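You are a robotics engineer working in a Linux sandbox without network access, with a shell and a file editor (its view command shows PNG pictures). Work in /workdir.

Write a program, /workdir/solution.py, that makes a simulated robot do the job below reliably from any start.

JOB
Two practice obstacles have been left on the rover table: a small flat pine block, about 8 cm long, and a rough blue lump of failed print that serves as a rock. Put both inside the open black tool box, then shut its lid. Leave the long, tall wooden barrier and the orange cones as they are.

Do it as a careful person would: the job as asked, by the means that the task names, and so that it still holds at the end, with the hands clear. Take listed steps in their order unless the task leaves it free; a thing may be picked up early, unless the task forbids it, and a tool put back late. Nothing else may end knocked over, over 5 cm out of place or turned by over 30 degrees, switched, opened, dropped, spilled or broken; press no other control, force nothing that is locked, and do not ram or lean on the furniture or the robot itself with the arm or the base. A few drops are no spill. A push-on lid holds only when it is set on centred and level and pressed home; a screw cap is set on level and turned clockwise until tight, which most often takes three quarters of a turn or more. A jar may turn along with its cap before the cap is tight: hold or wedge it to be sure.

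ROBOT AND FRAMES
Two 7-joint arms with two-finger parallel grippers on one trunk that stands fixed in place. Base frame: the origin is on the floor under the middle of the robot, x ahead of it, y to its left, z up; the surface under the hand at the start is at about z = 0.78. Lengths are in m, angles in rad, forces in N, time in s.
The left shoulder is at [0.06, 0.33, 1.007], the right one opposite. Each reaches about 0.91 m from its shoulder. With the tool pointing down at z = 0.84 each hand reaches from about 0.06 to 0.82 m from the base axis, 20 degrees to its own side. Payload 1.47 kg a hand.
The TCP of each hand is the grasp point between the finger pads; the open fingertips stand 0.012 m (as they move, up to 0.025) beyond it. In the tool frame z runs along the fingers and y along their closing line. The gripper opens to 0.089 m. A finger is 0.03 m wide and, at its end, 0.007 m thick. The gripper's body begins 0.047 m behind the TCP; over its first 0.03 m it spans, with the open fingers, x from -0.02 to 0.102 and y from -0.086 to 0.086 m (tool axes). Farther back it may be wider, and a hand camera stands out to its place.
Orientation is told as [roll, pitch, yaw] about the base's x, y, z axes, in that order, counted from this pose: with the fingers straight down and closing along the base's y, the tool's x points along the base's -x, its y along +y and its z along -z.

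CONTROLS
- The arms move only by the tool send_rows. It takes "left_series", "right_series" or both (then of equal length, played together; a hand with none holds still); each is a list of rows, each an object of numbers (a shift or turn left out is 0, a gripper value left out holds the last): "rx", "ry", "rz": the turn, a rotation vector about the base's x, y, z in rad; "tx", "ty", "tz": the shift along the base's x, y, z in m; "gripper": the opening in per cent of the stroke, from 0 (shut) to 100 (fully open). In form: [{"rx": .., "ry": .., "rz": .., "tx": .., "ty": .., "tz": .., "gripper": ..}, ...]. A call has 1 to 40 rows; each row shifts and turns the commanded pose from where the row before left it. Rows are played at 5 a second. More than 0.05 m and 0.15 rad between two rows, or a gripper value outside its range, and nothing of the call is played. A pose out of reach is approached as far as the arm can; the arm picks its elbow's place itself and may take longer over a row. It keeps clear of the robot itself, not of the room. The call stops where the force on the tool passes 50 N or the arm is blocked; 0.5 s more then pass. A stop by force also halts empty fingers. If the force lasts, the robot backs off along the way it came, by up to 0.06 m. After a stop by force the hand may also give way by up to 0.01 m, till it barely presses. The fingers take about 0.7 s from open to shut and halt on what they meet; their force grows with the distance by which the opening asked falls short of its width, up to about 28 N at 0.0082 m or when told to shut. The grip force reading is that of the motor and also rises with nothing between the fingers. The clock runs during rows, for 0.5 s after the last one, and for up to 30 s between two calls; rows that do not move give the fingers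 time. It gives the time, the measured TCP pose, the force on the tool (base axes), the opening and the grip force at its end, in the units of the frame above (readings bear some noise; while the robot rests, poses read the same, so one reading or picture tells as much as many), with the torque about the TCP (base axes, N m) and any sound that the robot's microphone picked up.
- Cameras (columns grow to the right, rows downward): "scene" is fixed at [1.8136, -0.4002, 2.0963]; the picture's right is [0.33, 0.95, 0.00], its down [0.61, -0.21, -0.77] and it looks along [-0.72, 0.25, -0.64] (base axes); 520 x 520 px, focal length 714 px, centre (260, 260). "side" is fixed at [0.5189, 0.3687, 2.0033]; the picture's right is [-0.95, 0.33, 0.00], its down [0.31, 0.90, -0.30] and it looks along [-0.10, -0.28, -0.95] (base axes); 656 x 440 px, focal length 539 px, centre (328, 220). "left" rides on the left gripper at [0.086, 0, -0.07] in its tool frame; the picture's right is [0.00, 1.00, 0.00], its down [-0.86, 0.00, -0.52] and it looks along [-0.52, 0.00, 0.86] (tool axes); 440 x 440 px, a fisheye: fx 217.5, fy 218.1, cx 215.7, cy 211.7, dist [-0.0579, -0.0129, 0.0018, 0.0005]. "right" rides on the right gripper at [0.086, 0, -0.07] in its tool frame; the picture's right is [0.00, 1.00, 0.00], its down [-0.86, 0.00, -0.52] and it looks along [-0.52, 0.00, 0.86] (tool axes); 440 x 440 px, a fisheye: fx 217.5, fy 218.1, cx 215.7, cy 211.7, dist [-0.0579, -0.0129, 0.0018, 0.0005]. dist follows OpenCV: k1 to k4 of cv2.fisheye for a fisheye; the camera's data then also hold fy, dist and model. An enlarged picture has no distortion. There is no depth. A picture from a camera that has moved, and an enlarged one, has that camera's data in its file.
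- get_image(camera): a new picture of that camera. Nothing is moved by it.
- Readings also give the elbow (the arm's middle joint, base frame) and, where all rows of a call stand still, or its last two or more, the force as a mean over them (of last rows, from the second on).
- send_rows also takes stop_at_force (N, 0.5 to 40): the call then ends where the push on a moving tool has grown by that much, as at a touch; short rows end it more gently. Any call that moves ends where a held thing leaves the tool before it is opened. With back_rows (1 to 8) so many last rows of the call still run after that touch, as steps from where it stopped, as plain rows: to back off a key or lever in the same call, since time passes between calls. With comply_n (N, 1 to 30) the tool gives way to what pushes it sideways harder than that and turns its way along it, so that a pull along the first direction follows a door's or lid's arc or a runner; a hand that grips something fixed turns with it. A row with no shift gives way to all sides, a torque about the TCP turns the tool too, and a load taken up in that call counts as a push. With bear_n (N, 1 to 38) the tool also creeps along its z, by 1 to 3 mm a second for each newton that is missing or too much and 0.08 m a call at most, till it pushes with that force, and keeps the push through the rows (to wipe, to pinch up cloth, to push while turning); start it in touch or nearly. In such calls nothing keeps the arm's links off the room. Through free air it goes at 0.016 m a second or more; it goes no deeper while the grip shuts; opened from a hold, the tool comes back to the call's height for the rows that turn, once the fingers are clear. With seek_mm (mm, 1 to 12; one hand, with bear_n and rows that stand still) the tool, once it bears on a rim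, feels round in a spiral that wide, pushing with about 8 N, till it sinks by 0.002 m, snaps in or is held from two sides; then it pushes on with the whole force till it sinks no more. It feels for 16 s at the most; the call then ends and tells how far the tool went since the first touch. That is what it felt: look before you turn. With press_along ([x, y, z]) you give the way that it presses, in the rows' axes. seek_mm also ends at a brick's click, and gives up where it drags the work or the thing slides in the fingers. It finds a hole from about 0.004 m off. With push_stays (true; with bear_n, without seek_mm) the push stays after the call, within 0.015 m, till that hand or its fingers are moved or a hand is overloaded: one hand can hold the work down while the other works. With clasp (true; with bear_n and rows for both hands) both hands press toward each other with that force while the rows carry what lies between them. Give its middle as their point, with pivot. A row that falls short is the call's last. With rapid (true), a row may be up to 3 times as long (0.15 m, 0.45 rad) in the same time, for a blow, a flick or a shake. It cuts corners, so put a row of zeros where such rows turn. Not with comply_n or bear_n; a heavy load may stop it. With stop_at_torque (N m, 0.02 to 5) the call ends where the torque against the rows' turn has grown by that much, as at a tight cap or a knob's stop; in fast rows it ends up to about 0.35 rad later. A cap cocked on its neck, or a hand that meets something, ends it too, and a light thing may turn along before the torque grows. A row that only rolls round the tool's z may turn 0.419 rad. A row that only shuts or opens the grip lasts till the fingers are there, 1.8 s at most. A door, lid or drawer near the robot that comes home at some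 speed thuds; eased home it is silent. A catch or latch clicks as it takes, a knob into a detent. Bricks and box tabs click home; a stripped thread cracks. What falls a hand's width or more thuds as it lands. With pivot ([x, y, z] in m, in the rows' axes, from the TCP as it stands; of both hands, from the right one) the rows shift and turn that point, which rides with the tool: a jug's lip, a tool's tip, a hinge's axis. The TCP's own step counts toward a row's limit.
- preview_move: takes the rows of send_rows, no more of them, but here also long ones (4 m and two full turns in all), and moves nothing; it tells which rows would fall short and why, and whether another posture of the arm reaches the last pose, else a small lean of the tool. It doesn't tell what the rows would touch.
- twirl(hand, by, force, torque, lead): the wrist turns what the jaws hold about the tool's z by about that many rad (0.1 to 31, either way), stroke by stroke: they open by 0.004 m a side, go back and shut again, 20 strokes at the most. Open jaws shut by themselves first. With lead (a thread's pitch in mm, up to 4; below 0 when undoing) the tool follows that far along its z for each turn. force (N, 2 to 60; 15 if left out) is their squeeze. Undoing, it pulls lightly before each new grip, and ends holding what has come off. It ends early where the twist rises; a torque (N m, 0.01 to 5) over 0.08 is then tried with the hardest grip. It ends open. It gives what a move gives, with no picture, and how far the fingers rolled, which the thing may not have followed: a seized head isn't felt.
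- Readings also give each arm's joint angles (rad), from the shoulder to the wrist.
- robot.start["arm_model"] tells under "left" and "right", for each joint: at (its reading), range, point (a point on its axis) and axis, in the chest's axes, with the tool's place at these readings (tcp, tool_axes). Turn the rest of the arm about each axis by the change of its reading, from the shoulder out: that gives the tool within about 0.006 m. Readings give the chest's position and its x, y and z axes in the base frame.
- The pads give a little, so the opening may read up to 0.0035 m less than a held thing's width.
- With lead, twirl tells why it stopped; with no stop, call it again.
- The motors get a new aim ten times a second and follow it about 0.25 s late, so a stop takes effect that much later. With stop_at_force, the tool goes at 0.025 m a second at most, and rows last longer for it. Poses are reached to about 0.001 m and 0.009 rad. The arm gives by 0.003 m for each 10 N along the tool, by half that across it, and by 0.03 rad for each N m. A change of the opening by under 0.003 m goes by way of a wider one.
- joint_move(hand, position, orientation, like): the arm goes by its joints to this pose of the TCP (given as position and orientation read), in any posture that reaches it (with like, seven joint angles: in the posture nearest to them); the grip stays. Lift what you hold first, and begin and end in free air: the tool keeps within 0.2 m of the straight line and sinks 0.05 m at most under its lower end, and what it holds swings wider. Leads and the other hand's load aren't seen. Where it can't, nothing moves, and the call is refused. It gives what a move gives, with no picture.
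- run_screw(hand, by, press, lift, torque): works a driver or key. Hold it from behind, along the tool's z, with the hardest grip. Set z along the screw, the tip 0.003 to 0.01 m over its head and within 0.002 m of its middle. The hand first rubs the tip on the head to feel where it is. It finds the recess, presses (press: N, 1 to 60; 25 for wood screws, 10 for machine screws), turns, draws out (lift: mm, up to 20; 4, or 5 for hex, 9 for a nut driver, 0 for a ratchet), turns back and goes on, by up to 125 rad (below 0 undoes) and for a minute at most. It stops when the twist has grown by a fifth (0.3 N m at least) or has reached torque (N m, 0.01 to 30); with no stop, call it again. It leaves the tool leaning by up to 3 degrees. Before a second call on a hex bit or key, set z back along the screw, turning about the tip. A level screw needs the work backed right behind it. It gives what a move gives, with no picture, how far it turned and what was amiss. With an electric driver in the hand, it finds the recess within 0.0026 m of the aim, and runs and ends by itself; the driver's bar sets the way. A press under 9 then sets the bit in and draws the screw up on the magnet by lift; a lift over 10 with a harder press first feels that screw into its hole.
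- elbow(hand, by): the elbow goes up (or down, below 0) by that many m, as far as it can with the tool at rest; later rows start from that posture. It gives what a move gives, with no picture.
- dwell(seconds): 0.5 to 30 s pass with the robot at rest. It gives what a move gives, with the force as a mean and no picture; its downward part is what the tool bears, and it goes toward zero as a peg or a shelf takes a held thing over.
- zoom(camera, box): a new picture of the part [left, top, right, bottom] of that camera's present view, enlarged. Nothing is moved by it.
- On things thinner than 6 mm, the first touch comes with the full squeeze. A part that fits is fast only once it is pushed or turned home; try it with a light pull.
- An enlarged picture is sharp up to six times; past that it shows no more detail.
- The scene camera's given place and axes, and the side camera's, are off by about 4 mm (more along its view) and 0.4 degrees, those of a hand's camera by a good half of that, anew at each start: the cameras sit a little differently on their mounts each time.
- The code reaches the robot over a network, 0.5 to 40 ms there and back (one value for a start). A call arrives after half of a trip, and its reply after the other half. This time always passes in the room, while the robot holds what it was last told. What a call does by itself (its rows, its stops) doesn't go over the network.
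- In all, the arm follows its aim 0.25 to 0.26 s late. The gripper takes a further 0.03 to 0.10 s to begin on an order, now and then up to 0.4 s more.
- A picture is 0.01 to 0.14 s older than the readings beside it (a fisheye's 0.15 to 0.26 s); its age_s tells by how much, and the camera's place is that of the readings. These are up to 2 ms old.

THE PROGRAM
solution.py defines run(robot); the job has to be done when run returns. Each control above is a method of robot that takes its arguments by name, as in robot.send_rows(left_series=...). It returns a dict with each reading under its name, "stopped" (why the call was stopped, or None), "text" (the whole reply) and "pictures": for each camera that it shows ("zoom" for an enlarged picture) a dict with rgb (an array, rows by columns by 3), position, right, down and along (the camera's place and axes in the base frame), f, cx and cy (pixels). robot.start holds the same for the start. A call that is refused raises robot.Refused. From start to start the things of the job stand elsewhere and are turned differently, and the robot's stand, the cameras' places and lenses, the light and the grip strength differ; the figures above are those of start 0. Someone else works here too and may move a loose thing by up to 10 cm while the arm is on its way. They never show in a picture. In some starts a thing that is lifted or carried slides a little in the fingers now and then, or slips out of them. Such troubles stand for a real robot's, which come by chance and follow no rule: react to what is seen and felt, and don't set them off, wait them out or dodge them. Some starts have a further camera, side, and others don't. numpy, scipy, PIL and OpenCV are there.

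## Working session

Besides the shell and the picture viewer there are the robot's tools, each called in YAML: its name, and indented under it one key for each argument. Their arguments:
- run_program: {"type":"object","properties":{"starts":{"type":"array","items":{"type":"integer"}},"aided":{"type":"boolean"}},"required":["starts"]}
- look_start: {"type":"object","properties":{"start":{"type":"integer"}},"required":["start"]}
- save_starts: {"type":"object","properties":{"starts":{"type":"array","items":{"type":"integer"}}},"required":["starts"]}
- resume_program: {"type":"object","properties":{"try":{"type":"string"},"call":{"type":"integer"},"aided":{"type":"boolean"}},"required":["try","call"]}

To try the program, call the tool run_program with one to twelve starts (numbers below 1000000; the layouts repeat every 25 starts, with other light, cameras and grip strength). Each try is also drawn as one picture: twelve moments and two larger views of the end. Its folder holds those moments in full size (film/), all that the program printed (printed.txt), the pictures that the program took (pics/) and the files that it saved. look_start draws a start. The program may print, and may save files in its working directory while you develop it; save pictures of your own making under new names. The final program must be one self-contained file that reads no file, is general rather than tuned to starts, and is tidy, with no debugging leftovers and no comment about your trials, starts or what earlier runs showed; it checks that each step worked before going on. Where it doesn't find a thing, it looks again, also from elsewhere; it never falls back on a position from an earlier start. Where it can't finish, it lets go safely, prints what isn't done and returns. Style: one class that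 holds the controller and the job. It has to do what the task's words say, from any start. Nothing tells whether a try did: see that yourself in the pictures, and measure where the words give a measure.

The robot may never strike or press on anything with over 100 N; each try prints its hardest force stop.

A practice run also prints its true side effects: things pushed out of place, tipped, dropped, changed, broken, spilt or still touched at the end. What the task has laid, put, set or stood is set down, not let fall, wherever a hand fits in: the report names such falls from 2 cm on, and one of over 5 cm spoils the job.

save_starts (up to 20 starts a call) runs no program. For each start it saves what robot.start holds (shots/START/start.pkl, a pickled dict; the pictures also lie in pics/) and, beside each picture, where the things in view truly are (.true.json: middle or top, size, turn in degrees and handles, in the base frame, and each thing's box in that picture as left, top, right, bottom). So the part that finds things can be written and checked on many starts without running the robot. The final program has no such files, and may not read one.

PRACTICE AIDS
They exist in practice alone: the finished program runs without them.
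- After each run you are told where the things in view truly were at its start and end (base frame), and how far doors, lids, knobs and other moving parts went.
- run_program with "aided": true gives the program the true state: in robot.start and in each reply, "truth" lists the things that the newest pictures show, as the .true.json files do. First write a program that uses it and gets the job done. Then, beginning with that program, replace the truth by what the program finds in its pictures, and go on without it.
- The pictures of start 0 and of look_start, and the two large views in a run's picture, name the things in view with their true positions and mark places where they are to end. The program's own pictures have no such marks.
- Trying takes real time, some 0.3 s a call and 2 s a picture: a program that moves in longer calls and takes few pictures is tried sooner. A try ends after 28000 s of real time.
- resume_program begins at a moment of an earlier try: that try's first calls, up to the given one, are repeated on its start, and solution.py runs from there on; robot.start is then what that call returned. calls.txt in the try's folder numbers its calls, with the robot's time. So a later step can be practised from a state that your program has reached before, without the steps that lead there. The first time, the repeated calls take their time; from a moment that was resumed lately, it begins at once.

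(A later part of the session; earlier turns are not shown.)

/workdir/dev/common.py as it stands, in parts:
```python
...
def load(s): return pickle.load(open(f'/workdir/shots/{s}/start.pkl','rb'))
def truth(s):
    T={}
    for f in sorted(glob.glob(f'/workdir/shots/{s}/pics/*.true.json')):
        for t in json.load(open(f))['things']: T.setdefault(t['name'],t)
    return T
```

View /workdir/view/sides.png

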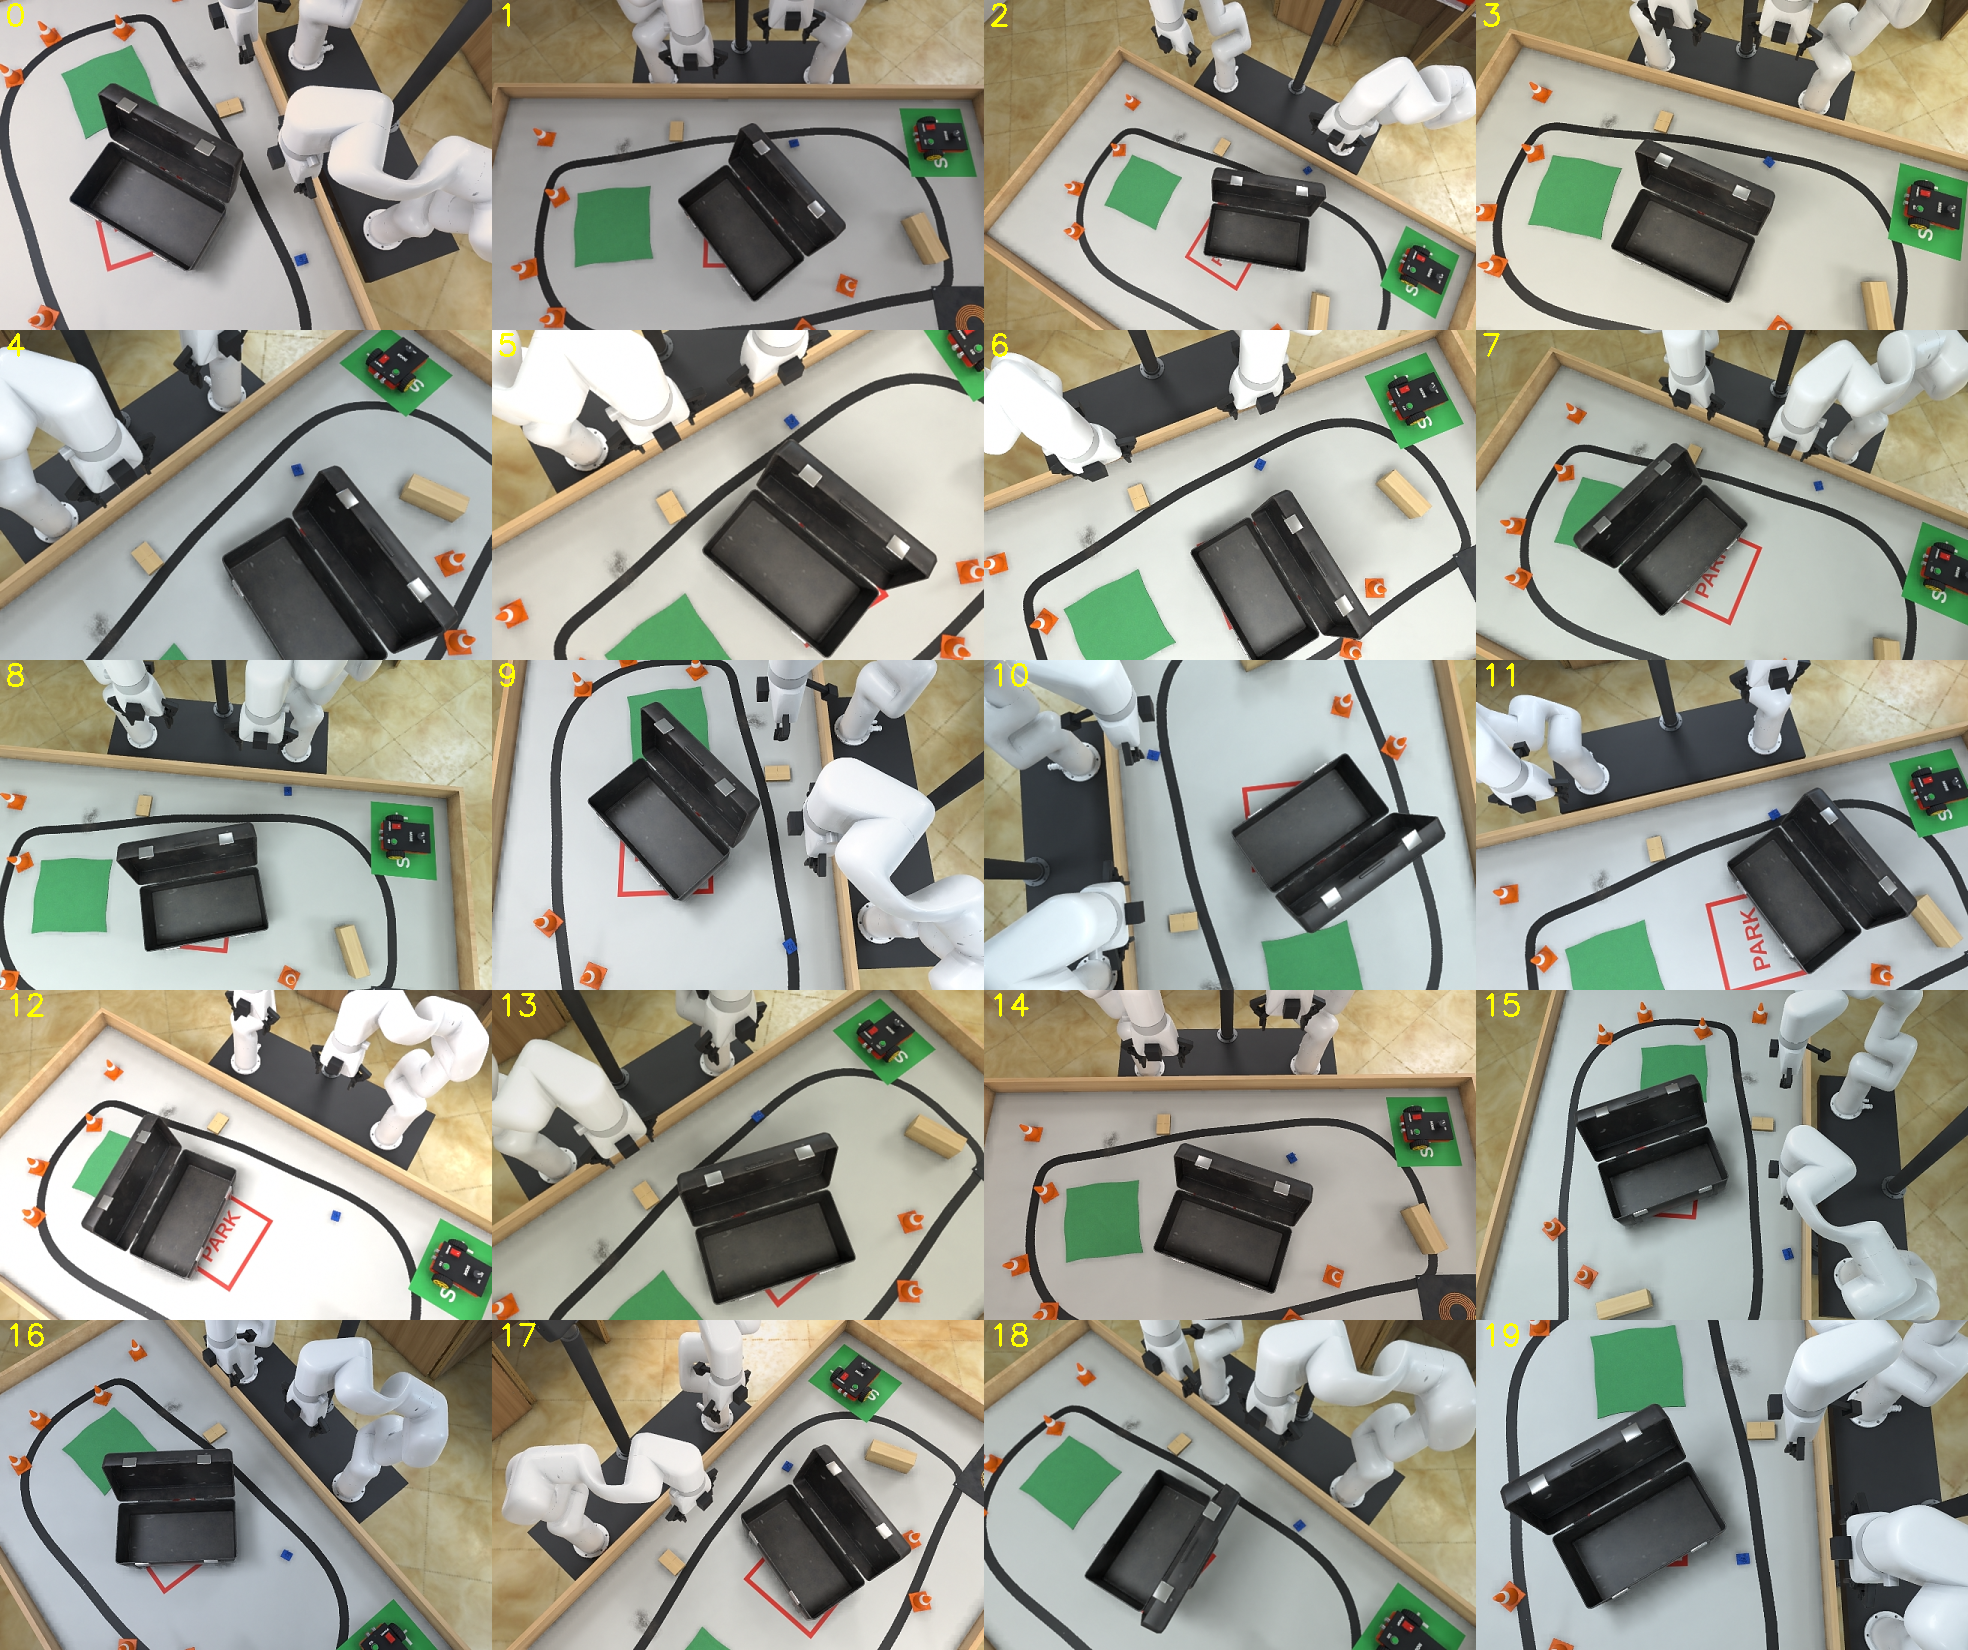

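View /workdir/view/lefts.png

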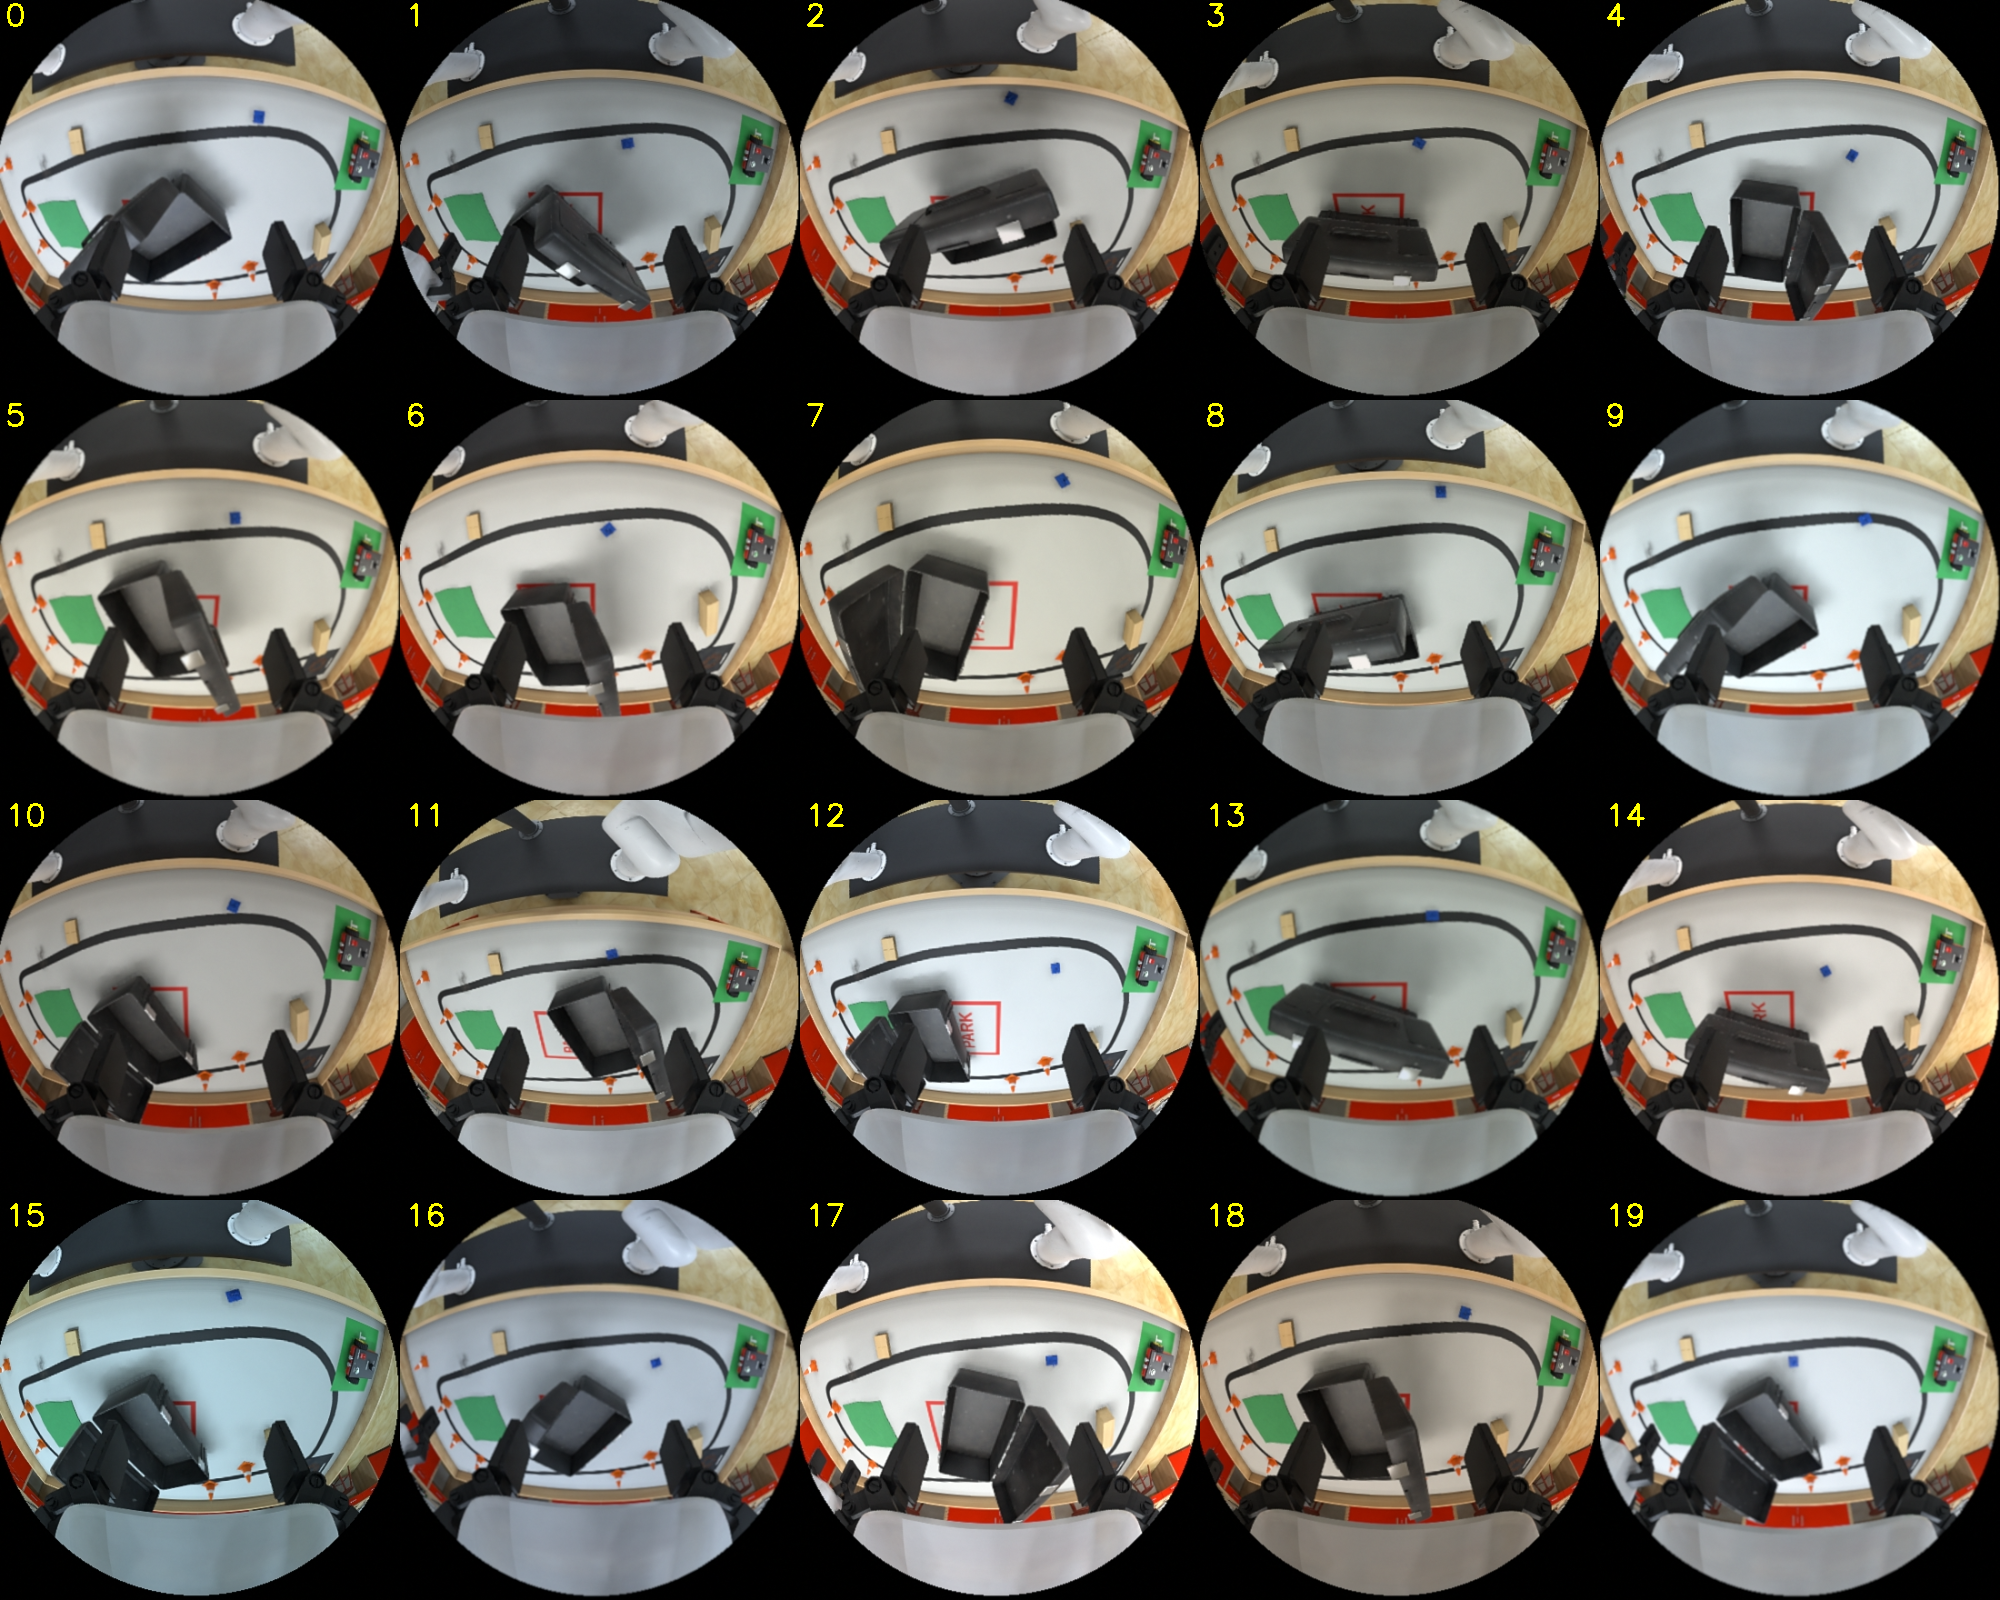

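```bash
cd /workdir; cat > dev/h.py <<'E'
import numpy as np, pickle, time
from scipy.spatial.transform import Rotation as Rot
R0=np.diag([-1.,1,-1])
def ori2R(o): return Rot.from_euler('xyz',o).as_matrix()@R0
def R2ori(R): return Rot.from_matrix(R@R0.T).as_euler('xyz')
def pose(r,h): return np.array(r[h+'_position']),ori2R(r[h+'_orientation'])
def rows_to(p0,Ra,p1,Rb,step=0.04,turn=0.12,grip=None):
    d=np.array(p1)-p0; w=Rot.from_matrix(Rb@Ra.T).as_rotvec()
    n=int(max(1,np.ceil(np.linalg.norm(d)/step),np.ceil(np.linalg.norm(w)/turn)))
    row=dict(zip(('tx','ty','tz','rx','ry','rz'),map(float,np.r_[d,w]/n)))
    if grip is not None: row['gripper']=grip
    return [dict(row) for _ in range(n)]
def project(c,P):
    P=np.atleast_2d(P)-c['position']
    x,y,z=P@c['right'],P@c['down'],P@c['along']
    if c.get('model')=='fisheye':
        r=np.hypot(x,y)+1e-12; t=np.arctan2(r,z); k=c['dist']
        td=t*(1+k[0]*t**2+k[1]*t**4+k[2]*t**6+k[3]*t**8)
        return np.c_[c['cx']+c['f']*td*x/r,c['cy']+c['fy']*td*y/r]
    return np.c_[c['cx']+c['f']*x/z,c['cy']+c.get('fy',c['f'])*y/z]
def zoom_at(robot,cam,c,P,rad):
    uv=project(c,P)[0]; s=rad*c['f']/np.linalg.norm(np.array(P)-c['position'])
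    H,W=c['rgb'].shape[:2]
    b=[int(max(0,uv[0]-s)),int(max(0,uv[1]-s)),int(min(W,uv[0]+s)),int(min(H,uv[1]+s))]
    return robot.zoom(camera=cam,box=b)
E
cat dev/h.py > solution.py; cat >> solution.py <<'E'
def run(robot):
    log=[]
    def L(tag,r):
        log.append((tag,r)); print('==',tag,r['stopped'],list(r.get('pictures',{}).keys())); return r
    s=robot.start; L('start',s)
    P=s['pictures']
    T={t['name']:t for t in s['truth']}
    c=np.array(T['tool box']['top'])
    r=L('z_scene_box',zoom_at(robot,'scene',P['scene'],c+[-.04,-.04,.15],.3)); print(r['text']); print({k:(v if k!='rgb' else v.shape) for k,v in r['pictures']['zoom'].items()}); print(r.keys())
    L('z_side_box',zoom_at(robot,'side',P['side'],c+[-.04,-.04,.15],.3))
    hd=np.array(T['tool box lid']['handles'][0])
    L('z_scene_h',zoom_at(robot,'scene',P['scene'],hd,.12))
    L('z_side_h',zoom_at(robot,'side',P['side'],hd,.1))
    L('z_side_lump',zoom_at(robot,'side',P['side'],T['failed print']['centre'],.05))
    r=L('z_left',robot.zoom(camera='left',box=[245,90,325,170])); print({k:(v if k!='rgb' else v.shape) for k,v in r['pictures']['zoom'].items()})
    p,R=pose(s,'right')
    L('z_grip0',zoom_at(robot,'scene',P['scene'],p+[0,0,.12],.2))
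    # left hand away, right hand to the free middle
    pl,Rl=pose(s,'left')
    t=time.time()
    r=L('mv',robot.send_rows(left_series=rows_to(pl,Rl,[.35,.4,1.2],Rl))); print(r['text'],time.time()-t)
    r=L('pv',robot.preview_move(right_series=[dict(tx=.7)])); print(r['text'],r.keys())
    r=L('pv',robot.preview_move(right_series=[dict(tx=.1)])); print(r['text'])
    for k,(yaw,g) in enumerate([(-0.33,100),(-0.33,55),(-0.33,0),(-1.9,0),(-3.47,30)]):
        p,R=pose(r if 'right_position' in r else s,'right')
        r=L('mv',robot.send_rows(right_series=rows_to(p,R,[.45,-.3,1.15],ori2R([0,0,yaw]),grip=g)+[dict(gripper=g)]*3)); print(r['text'])
        L(f'z_grip{k+1}',zoom_at(robot,'scene',P['scene'],np.array([.45,-.3,1.27]),.2))
    r=L('gi',robot.get_image(camera='right')); print(r['text'])
    r=L('jm',robot.joint_move(hand='right',position=[.45,-.35,1.1],orientation=[0,0,3.14],like=[0,0,0,1,0,1,0])); print(r['text'])
    r=L('el',robot.elbow(hand='right',by=-.1)); print(r['text'])
    r=L('dw',robot.dwell(seconds=1)); print(r['text'])
    pickle.dump(log,open('log.pkl','wb'))
E
```

```text
(no output)
```

run_program:
  starts: [0]
  aided: true

```text
start 0: the program ran to its end; ended at 20 s after 24 calls; force stops 0; side effects: none; picture: runs/002_start0/film.png
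truly, at the start (base frame, m): pine block middle [0.39, -0.2, 0.789], turned 180.0 degrees; tool box top [0.709, 0.054, 0.784], turned 132.0 degrees; failed print middle [0.342, 0.334, 0.792], turned 178.0 degrees; tool box lid middle [0.578, -0.062, 0.997], turned to 105.0 degrees (shut 0.0, open 105.0)
truly, at the end (base frame, m): pine block middle [0.39, -0.2, 0.789], turned 180.0 degrees; tool box top [0.709, 0.054, 0.784], turned 132.0 degrees; failed print middle [0.342, 0.334, 0.792], turned 178.0 degrees; tool box lid middle [0.578, -0.062, 0.997], turned to 105.0 degrees (shut 0.0, open 105.0); green cloth middle [0.749, -0.402, 0.783]; marker cone middle [0.65, -0.61, 0.824], turned -146.0 degrees
truly, parts that move: tool box lid turns from 0 (shut) to 105 (open) degrees: 105 at the start, 105 to 105 on the way, 105 at the end
, 0.463]
right_elbow: [0.0394, -0.3499, 1.3066]
right joints allow a turn about the tool's z of: [2.618, -3.665]
chest position: [-0.0, 0.0, 1.007]
chest axes: [[1.0, 0.0, 0.0], [0.0, 1.0, 0.0], [0.0, 0.0, 1.0]]
== z_grip5 None ['zoom']
== gi None ['right']
taken
== jm None []
time: 15.9
left_position: [0.3498, 0.4005, 1.1995]
left_orientation: [0.0, 0.0, 0.0]
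left_force: [-0.2, -0.5, 0.5]
left_moment: [-0.03, 0.01, -0.02]
left_width: 0.0889
left_finger_force: 0.0
left_joint angles: [0.859, -0.691, -0.583, 1.798, -0.384, 1.923, -2.892]
left_elbow: [-0.0181, 0.4666, 1.2627]
right_position: [0.4501, -0.3502, 1.1003]
right_orientation: [-0.002, -0.002, 3.136]
right_force: [-0.2, 0.5, 0.7]
right_moment: [0.02, 0.02, 0.02]
right_width: 0.0267
right_finger_force: 0.1
right_joint angles: [-0.051, -0.29, -0.002, 1.957, 0.002, 1.477, -0.047]
right_elbow: [0.0269, -0.3287, 1.3049]
chest position: [-0.0, 0.0, 1.007]
chest axes: [[1.0, 0.0, 0.0], [0.0, 1.0, 0.0], [0.0, 0.0, 1.0]]
== el None []
time: 18.1
left_position: [0.3498, 0.4006, 1.1995]
left_orientation: [0.0, 0.0, 0.0]
left_force: [0.3, -0.1, 0.5]
left_moment: [0.02, 0.01, 0.01]
left_width: 0.0889
left_finger_force: 0.1
left_joint angles: [0.859, -0.693, -0.583, 1.799, -0.384, 1.923, -2.892]
left_elbow: [-0.0181, 0.4666, 1.2627]
right_position: [0.4506, -0.35, 1.1002]
right_orientation: [-0.002, -0.002, -3.142]
right_force: [0.0, 0.1, -0.5]
right_moment: [-0.02, 0.02, -0.03]
right_width: 0.0267
right_finger_force: 0.0
right_joint angles: [-1.682, -0.925, 0.96, 1.89, 0.742, 1.822, -0.75]
right_elbow: [0.1275, -0.1192, 1.2064]
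chest position: [0.0001, 0.0, 1.007]
chest axes: [[1.0, 0.0001, 0.0], [-0.0001, 1.0, 0.0], [0.0, 0.0, 1.0]]
== dw None []
time: 19.6
left_position: [0.3498, 0.4006, 1.1995]
left_orientation: [0.0, 0.0, 0.0]
left_force: [-0.8, 1.0, -0.1]
left_mean force: [-0.08, 0.22, -0.09]
left_moment: [-0.01, -0.01, -0.01]
left_width: 0.0889
left_finger_force: 0.1
left_joint angles: [0.859, -0.691, -0.583, 1.798, -0.384, 1.923, -2.892]
left_elbow: [-0.0181, 0.4666, 1.2627]
right_position: [0.4503, -0.3501, 1.1004]
right_orientation: [-0.004, -0.001, 3.142]
right_force: [-0.5, -0.4, 0.1]
right_mean force: [0.21, -0.12, 0.09]
right_moment: [0.02, 0.0, -0.02]
right_width: 0.0267
right_finger_force: 0.1
right_joint angles: [-1.681, -0.922, 0.96, 1.888, 0.74, 1.82, -0.749]
right_elbow: [0.1246, -0.1215, 1.2069]
chest position: [-0.0, 0.0, 1.007]
chest axes: [[1.0, 0.0, 0.0], [0.0, 1.0, 0.0], [0.0, 0.0, 1.0]]
```

```bash
cd /workdir; ls runs/002_start0 runs/002_start0/pics; cat runs/002_start0/calls.txt | cut -c1-200 | head -12; head -c 5000 runs/002_start0/printed.txt | grep -v -E "force|moment|chest"
```

```text
runs/002_start0:
calls.txt
film
film.png
log.pkl
pics
printed.txt
solution.py

runs/002_start0/pics:
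000_left.json
000_left.png
000_right.json
000_right.png
000_scene.json
000_scene.png
000_side.json
000_side.png
001_zoom.json
001_zoom.png
002_zoom.json
002_zoom.png
003_zoom.json
003_zoom.png
004_zoom.json
004_zoom.png
005_zoom.json
005_zoom.png
006_zoom.json
006_zoom.png
007_zoom.json
007_zoom.png
012_zoom.json
012_zoom.png
015_zoom.json
015_zoom.png
017_zoom.json
017_zoom.png
020_zoom.json
020_zoom.png
022_zoom.json
022_zoom.png
023_right.json
023_right.png
1 0.0 s zoom
2 0.1 s zoom
3 0.1 s zoom
4 0.1 s zoom
5 0.1 s zoom
6 0.1 s zoom
7 0.1 s zoom
8 1.8 s send_rows
9 1.8 s preview_move
10 1.8 s preview_move
11 4.1 s send_rows
12 4.1 s zoom
== start None ['scene', 'right', 'left', 'side']
== z_scene_box None ['zoom']
2.04 times; it has an f, cx and cy of its own
{'position': array([ 1.8136, -0.4002,  2.0963]), 'right': array([0.3252, 0.9456, 0.    ]), 'down': array([ 0.6074, -0.2089, -0.7664]), 'along': array([-0.7248,  0.2492, -0.6423]), 'f': 1456.7, 'cx': 244.7, 'cy': 166.2, 'age_s': 0.032, 'rgb': (520, 520, 3)}
dict_keys(['stopped', 'text', '2.04 times; it has an f, cx and cy of its own', 'truth', 'pictures'])
== z_side_box None ['zoom']
== z_scene_h None ['zoom']
== z_side_h None ['zoom']
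== z_side_lump None ['zoom']
== z_left None ['zoom']
{'position': array([0.269 , 0.1671, 1.29  ]), 'right': array([-7.e-04,  1.e+00,  2.e-04]), 'down': array([8.554e-01, 5.000e-04, 5.178e-01]), 'along': array([ 5.178e-01,  6.000e-04, -8.554e-01]), 'f': 810.8, 'cx': -105.4, 'cy': 598.3, 'age_s': 0.17, 'rgb': (440, 440, 3)}
== z_grip0 None ['zoom']
== mv None []
time: 1.8
left_position: [0.3496, 0.4005, 1.1988]
left_orientation: [-0.004, 0.0, -0.002]
left_width: 0.0889
left_joint angles: [0.859, -0.695, -0.585, 1.801, -0.382, 1.922, -2.892]
left_elbow: [-0.0196, 0.4656, 1.2587]
right_position: [0.3685, -0.1332, 1.2486]
right_orientation: [0.0, 0.0, -0.002]
right_width: 0.0889
right_joint angles: [0.96, -0.206, -0.309, 1.412, -0.066, 1.925, -2.506]
right_elbow: [0.0661, -0.3469, 1.3043]
left joints allow a turn about the tool's z of: [1.047, -6.283]
== pv None []
right hand would fall short: row 1 (row 1: the arm is stretched; short by 0.545 m and 0.0 rad; no clear posture reaches the last pose from here) dict_keys(['stopped', 'text', 'right hand would fall short', 'truth', 'pictures'])
== pv None []
every row is in reach
== mv None []
time: 4.1
left_position: [0.3499, 0.4004, 1.1995]
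left_orientation: [0.0, 0.0, 0.0]
left_width: 0.0889
left_joint angles: [0.859, -0.691, -0.583, 1.798, -0.384, 1.923, -2.892]
left_elbow: [-0.0181, 0.4666, 1.2627]
right_position: [0.4509, -0.3002, 1.1498]
right_orientation: [0.0, -0.003, -0.326]
right_width: 0.0889
right_joint angles: [0.757, -0.309, -0.541, 1.778, -0.161, 1.628, -2.587]
right_elbow: [0.046, -0.383, 1.3002]
right joints allow a turn about the tool's z of: [5.76, -0.524]
== z_grip1 None ['zoom']
== mv None []
time: 5.5
left_position: [0.3498, 0.4004, 1.1995]
left_orientation: [0.0, 0.0, 0.0]
left_width: 0.0889
left_joint angles: [0.859, -0.691, -0.583, 1.798, -0.384, 1.923, -2.892]
left_elbow: [-0.0181, 0.4666, 1.2627]
right_position: [0.4496, -0.2995, 1.15]
right_orientation: [0.0, 0.002, -0.332]
right_width: 0.0486
right_joint angles: [0.757, -0.309, -0.539, 1.777, -0.157, 1.634, -2.581]
right_elbow: [0.0442, -0.3788, 1.2999]
right joints allow a turn about the tool's z of: [5.76, -0.524]
== z_grip2 None ['zoom']
== mv None []
time: 6.8
left_position: [0.3498, 0.4005, 1.1995]
left_orientation: [0.0, 0.0, 0.0]
left_width: 0.0889
left_joint angles: [0.859, -0.691, -0.583, 1.798, -0.384, 1.923, -2.892]
left_elbow: [-0.0181, 0.4666, 1.2627]
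right_position: [0.4496, -0.2995, 1.15]
right_orientation: [0.0, 0.002, -0.332]
right_width: 0.0
right_joint angles: [0.757, -0.309, -0.539, 1.777, -0.157, 1.634, -2.581]
right_elbow: [0.0442, -0.3788, 1.2999]
right joints allow a turn about the tool's z of: [5.76, -0.524]
== z_grip3 None ['zoom']
== mv None []
time: 10.7
left_position: [0.3498, 0.4004, 1.1995]
left_orientation: [0.0, 0.0, 0.0]
left_width: 0.0889
left_joint angles: [0.859, -0.691, -0.583, 1.798, -0.384, 1.923, -2.892]
left_elbow: [-0.0181, 0.4666, 1.2627]
right_position: [0.
```

```bash
cd /workdir/runs/002_start0/pics; python3 -c "
import cv2,numpy as np
def g(n): 
    a=cv2.imread(f'{n:03d}_zoom.png'); a=(255*(a/255.)**0.6).astype(np.uint8); return cv2.resize(a,(int(a.shape[1]*620/a.shape[0]),620))
r=[np.hstack([g(i) for i in q]) for q in ((1,2,3),(4,5,6))]
w=max(x.shape[1] for x in r)
cv2.imwrite('/workdir/view/a.png',np.vstack([np.pad(x,((0,0),(0,w-x.shape[1]),(0,0))) for x in r]))
r=[np.hstack([g(i) for i in q]) for q in ((7,12,15),(17,20,22))]
w=max(x.shape[1] for x in r)
cv2.imwrite('/workdir/view/b.png',np.vstack([np.pad(x,((0,0),(0,w-x.shape[1]),(0,0))) for x in r]))
"
```

```text
(no output)
```

View /workdir/view/a.png

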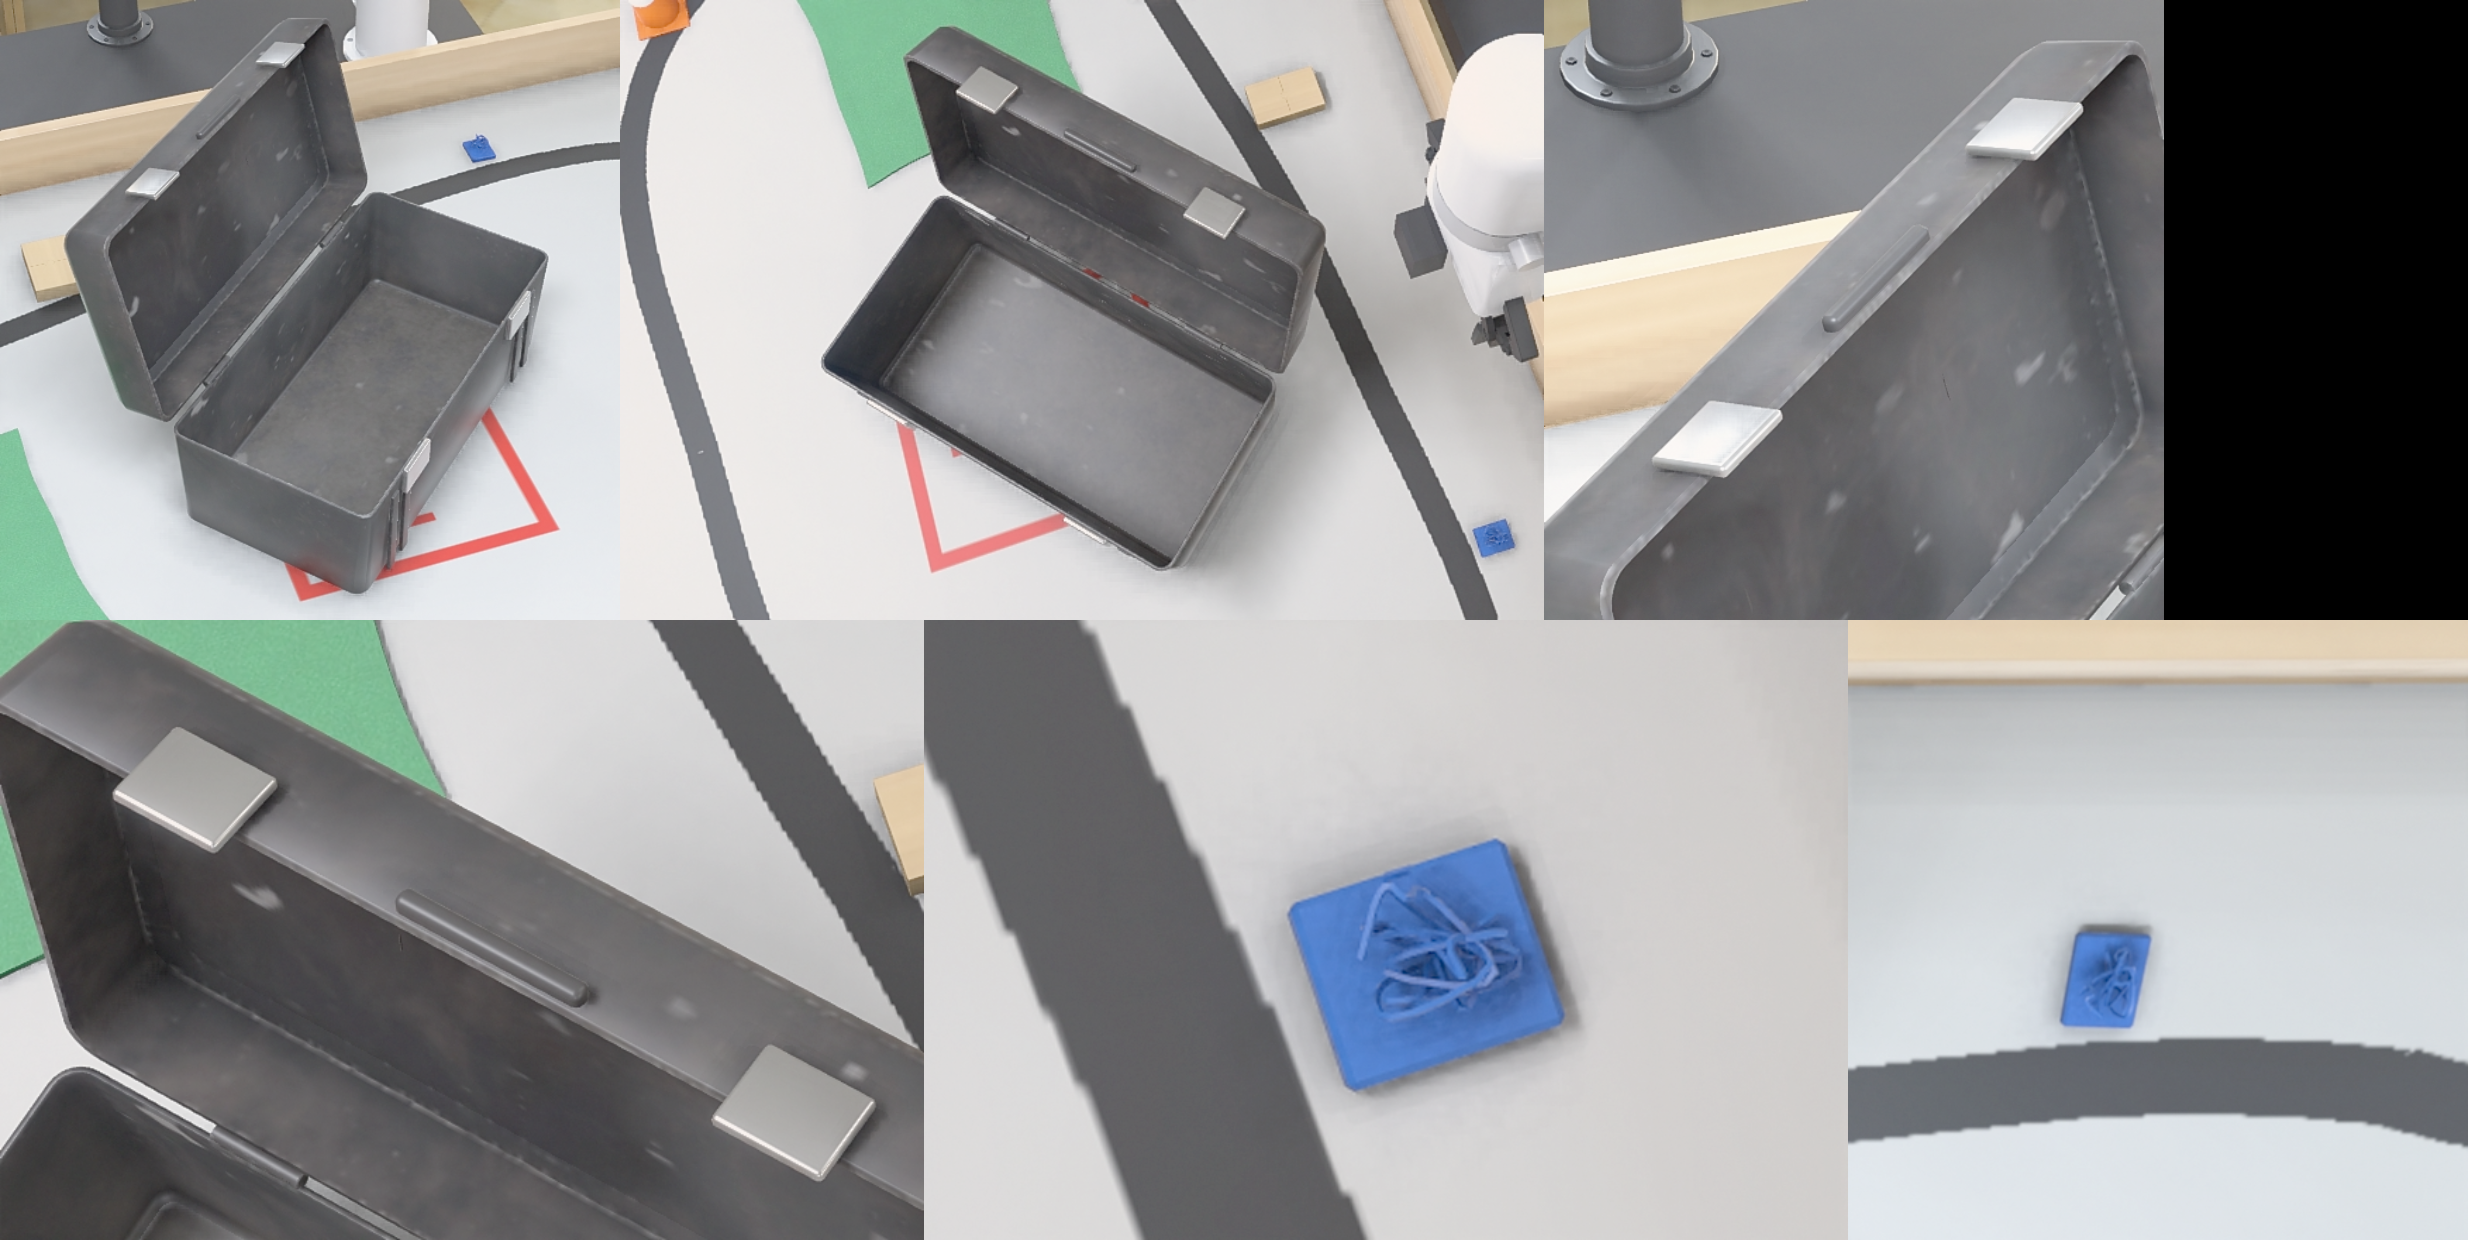

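View /workdir/view/b.png

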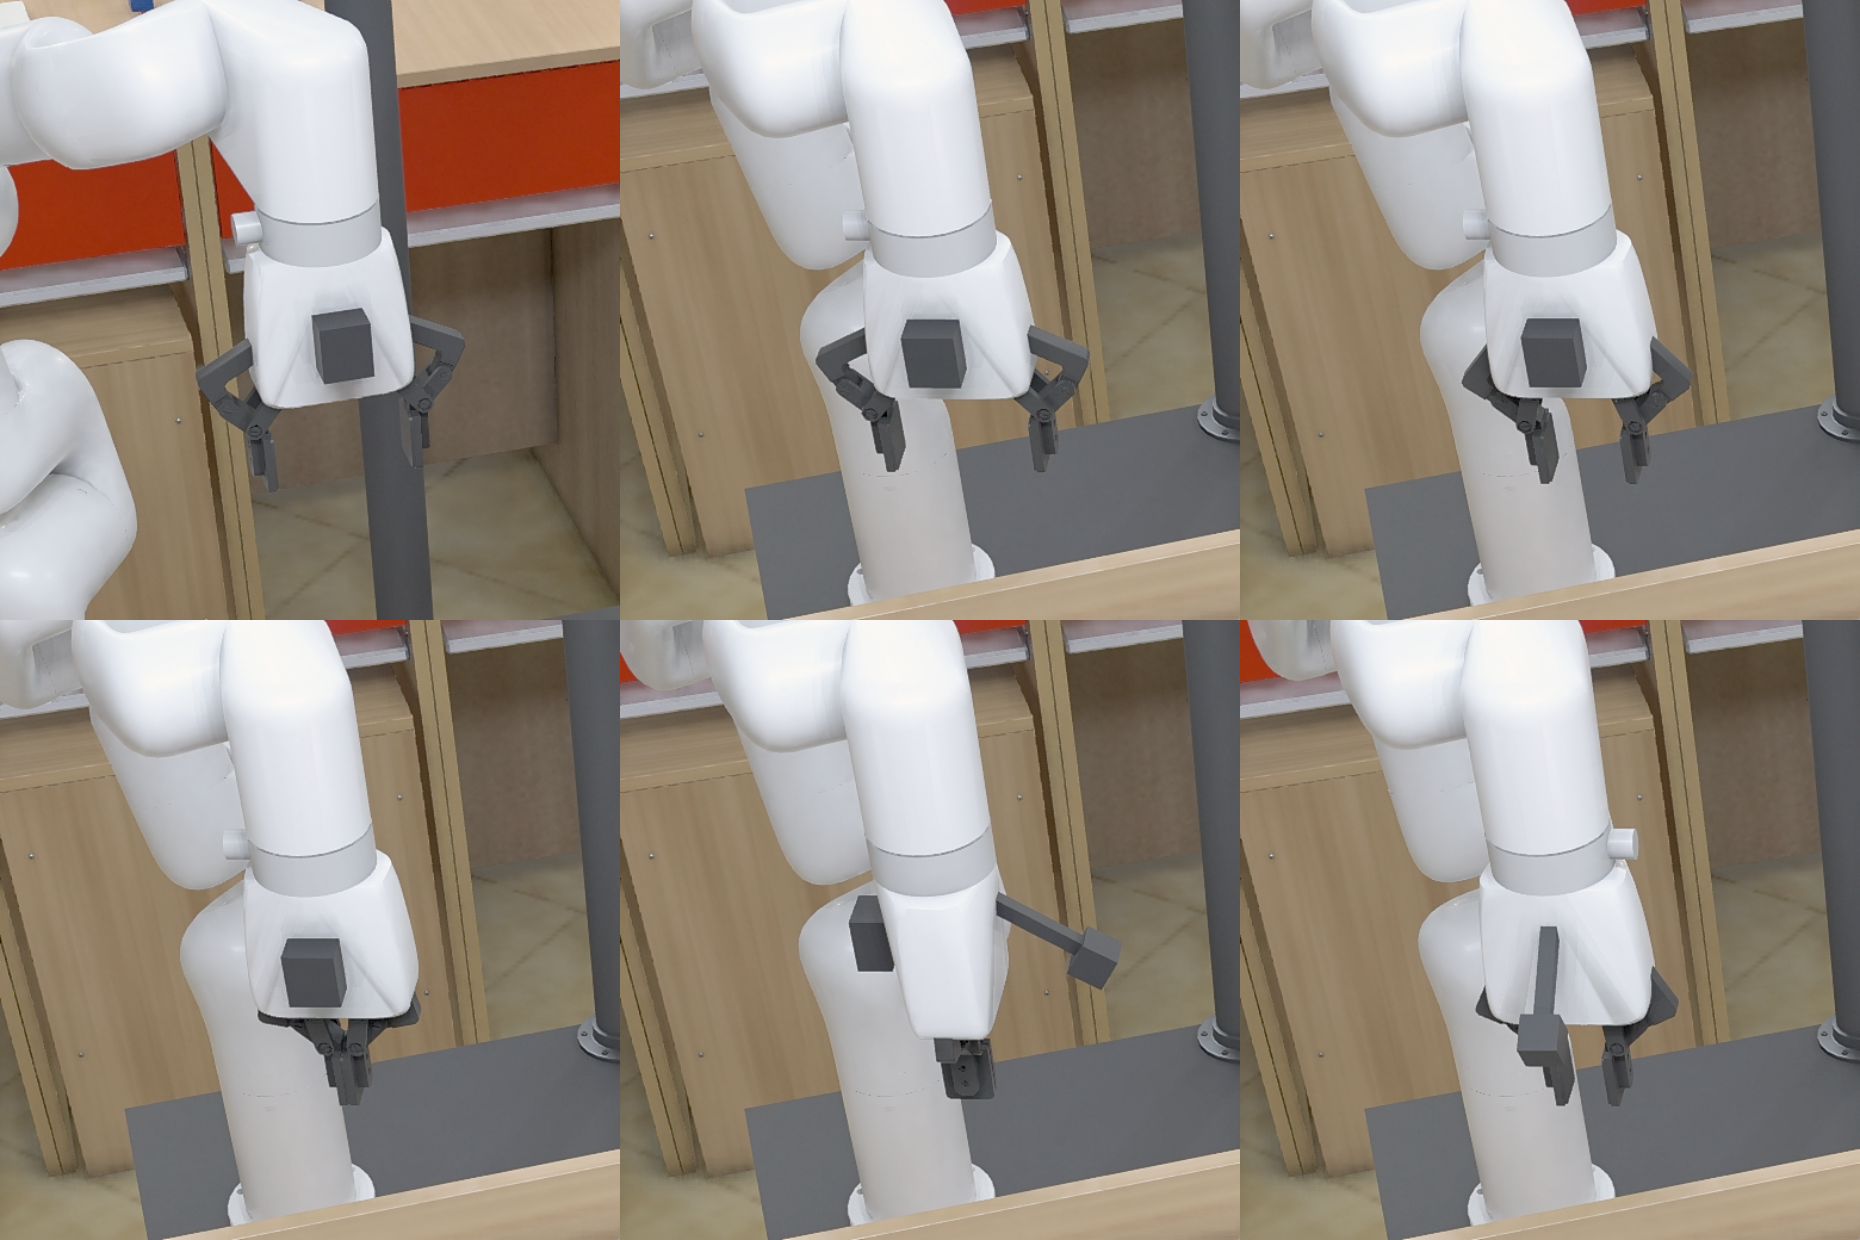

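```bash
cd /workdir/dev; cat > ov.py <<'E'
from h import *; from common import *
import cv2
def boxframe(T):
    t=T['tool box']; l=T['tool box lid']
    c=np.array(t['top']); yaw=np.radians(t['yaw'])
    u=np.array([np.cos(yaw),np.sin(yaw),0]); v=np.array([np.sin(yaw),-np.cos(yaw),0])
    return np.array([c[0],c[1],0]),u,v
def ray(c,uv):
    d=c['along']+c['right']*(uv[0]-c['cx'])/c['f']+c['down']*(uv[1]-c['cy'])/c['f']; return d/np.linalg.norm(d)
def tri(cs,uvs):
    A=np.zeros((3,3));b=np.zeros(3)
    for c,uv in zip(cs,uvs):
        d=ray(c,uv);M=np.eye(3)-np.outer(d,d);A+=M;b+=M@c['position']
    return np.linalg.solve(A,b)
if __name__=='__main__':
    log=dict(pickle.load(open('../runs/002_start0/log.pkl','rb')))
    o,u,v=boxframe(truth(0)); print((np.array(truth(0)['tool box lid']['pivot'])-o)@np.array([u,v,[0,0,1]]).T)
    W=lambda p:o+np.atleast_2d(p)@np.array([u,v,[0,0,1]])
    a=np.radians(105)
    def lid(p):
        p=np.atleast_2d(p); return np.c_[p[:,0],-.106+p[:,1]*np.cos(a)-p[:,2]*np.sin(a),.904+p[:,1]*np.sin(a)+p[:,2]*np.cos(a)]
    def rect(x,y0,y1,z): return np.array([[-x,y0,z],[x,y0,z],[x,y1,z],[-x,y1,z]])
    ims=[]
    for k in('z_scene_box','z_side_box'):
        c=log[k]['pictures']['zoom']; S=2
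        im=cv2.resize((255*(c['rgb'][:,:,::-1]/255.)**.6).astype(np.uint8),None,fx=S,fy=S,interpolation=cv2.INTER_CUBIC)
        for P,col in((rect(.2,-.1,.1,.78),(0,255,0)),(rect(.2,-.1,.1,.904),(0,255,255)),(lid(rect(.2,.006,.206,0)),(0,0,255)),(lid(rect(.2,.006,.206,.055)),(255,0,0))):
            cv2.polylines(im,[np.int32((project(c,W(P))+.5)*S*16-8)],True,col,1,cv2.LINE_AA,4)
        ims.append(cv2.resize(im,(im.shape[1]*880//im.shape[0],880)))
    cv2.imwrite('../view/a.png',np.hstack([ims[0],ims[1][:,250:1100]]))
E
python3 ov.py
```

```text
[ 9.80352935e-05 -1.06216714e-01  9.04000000e-01]
```

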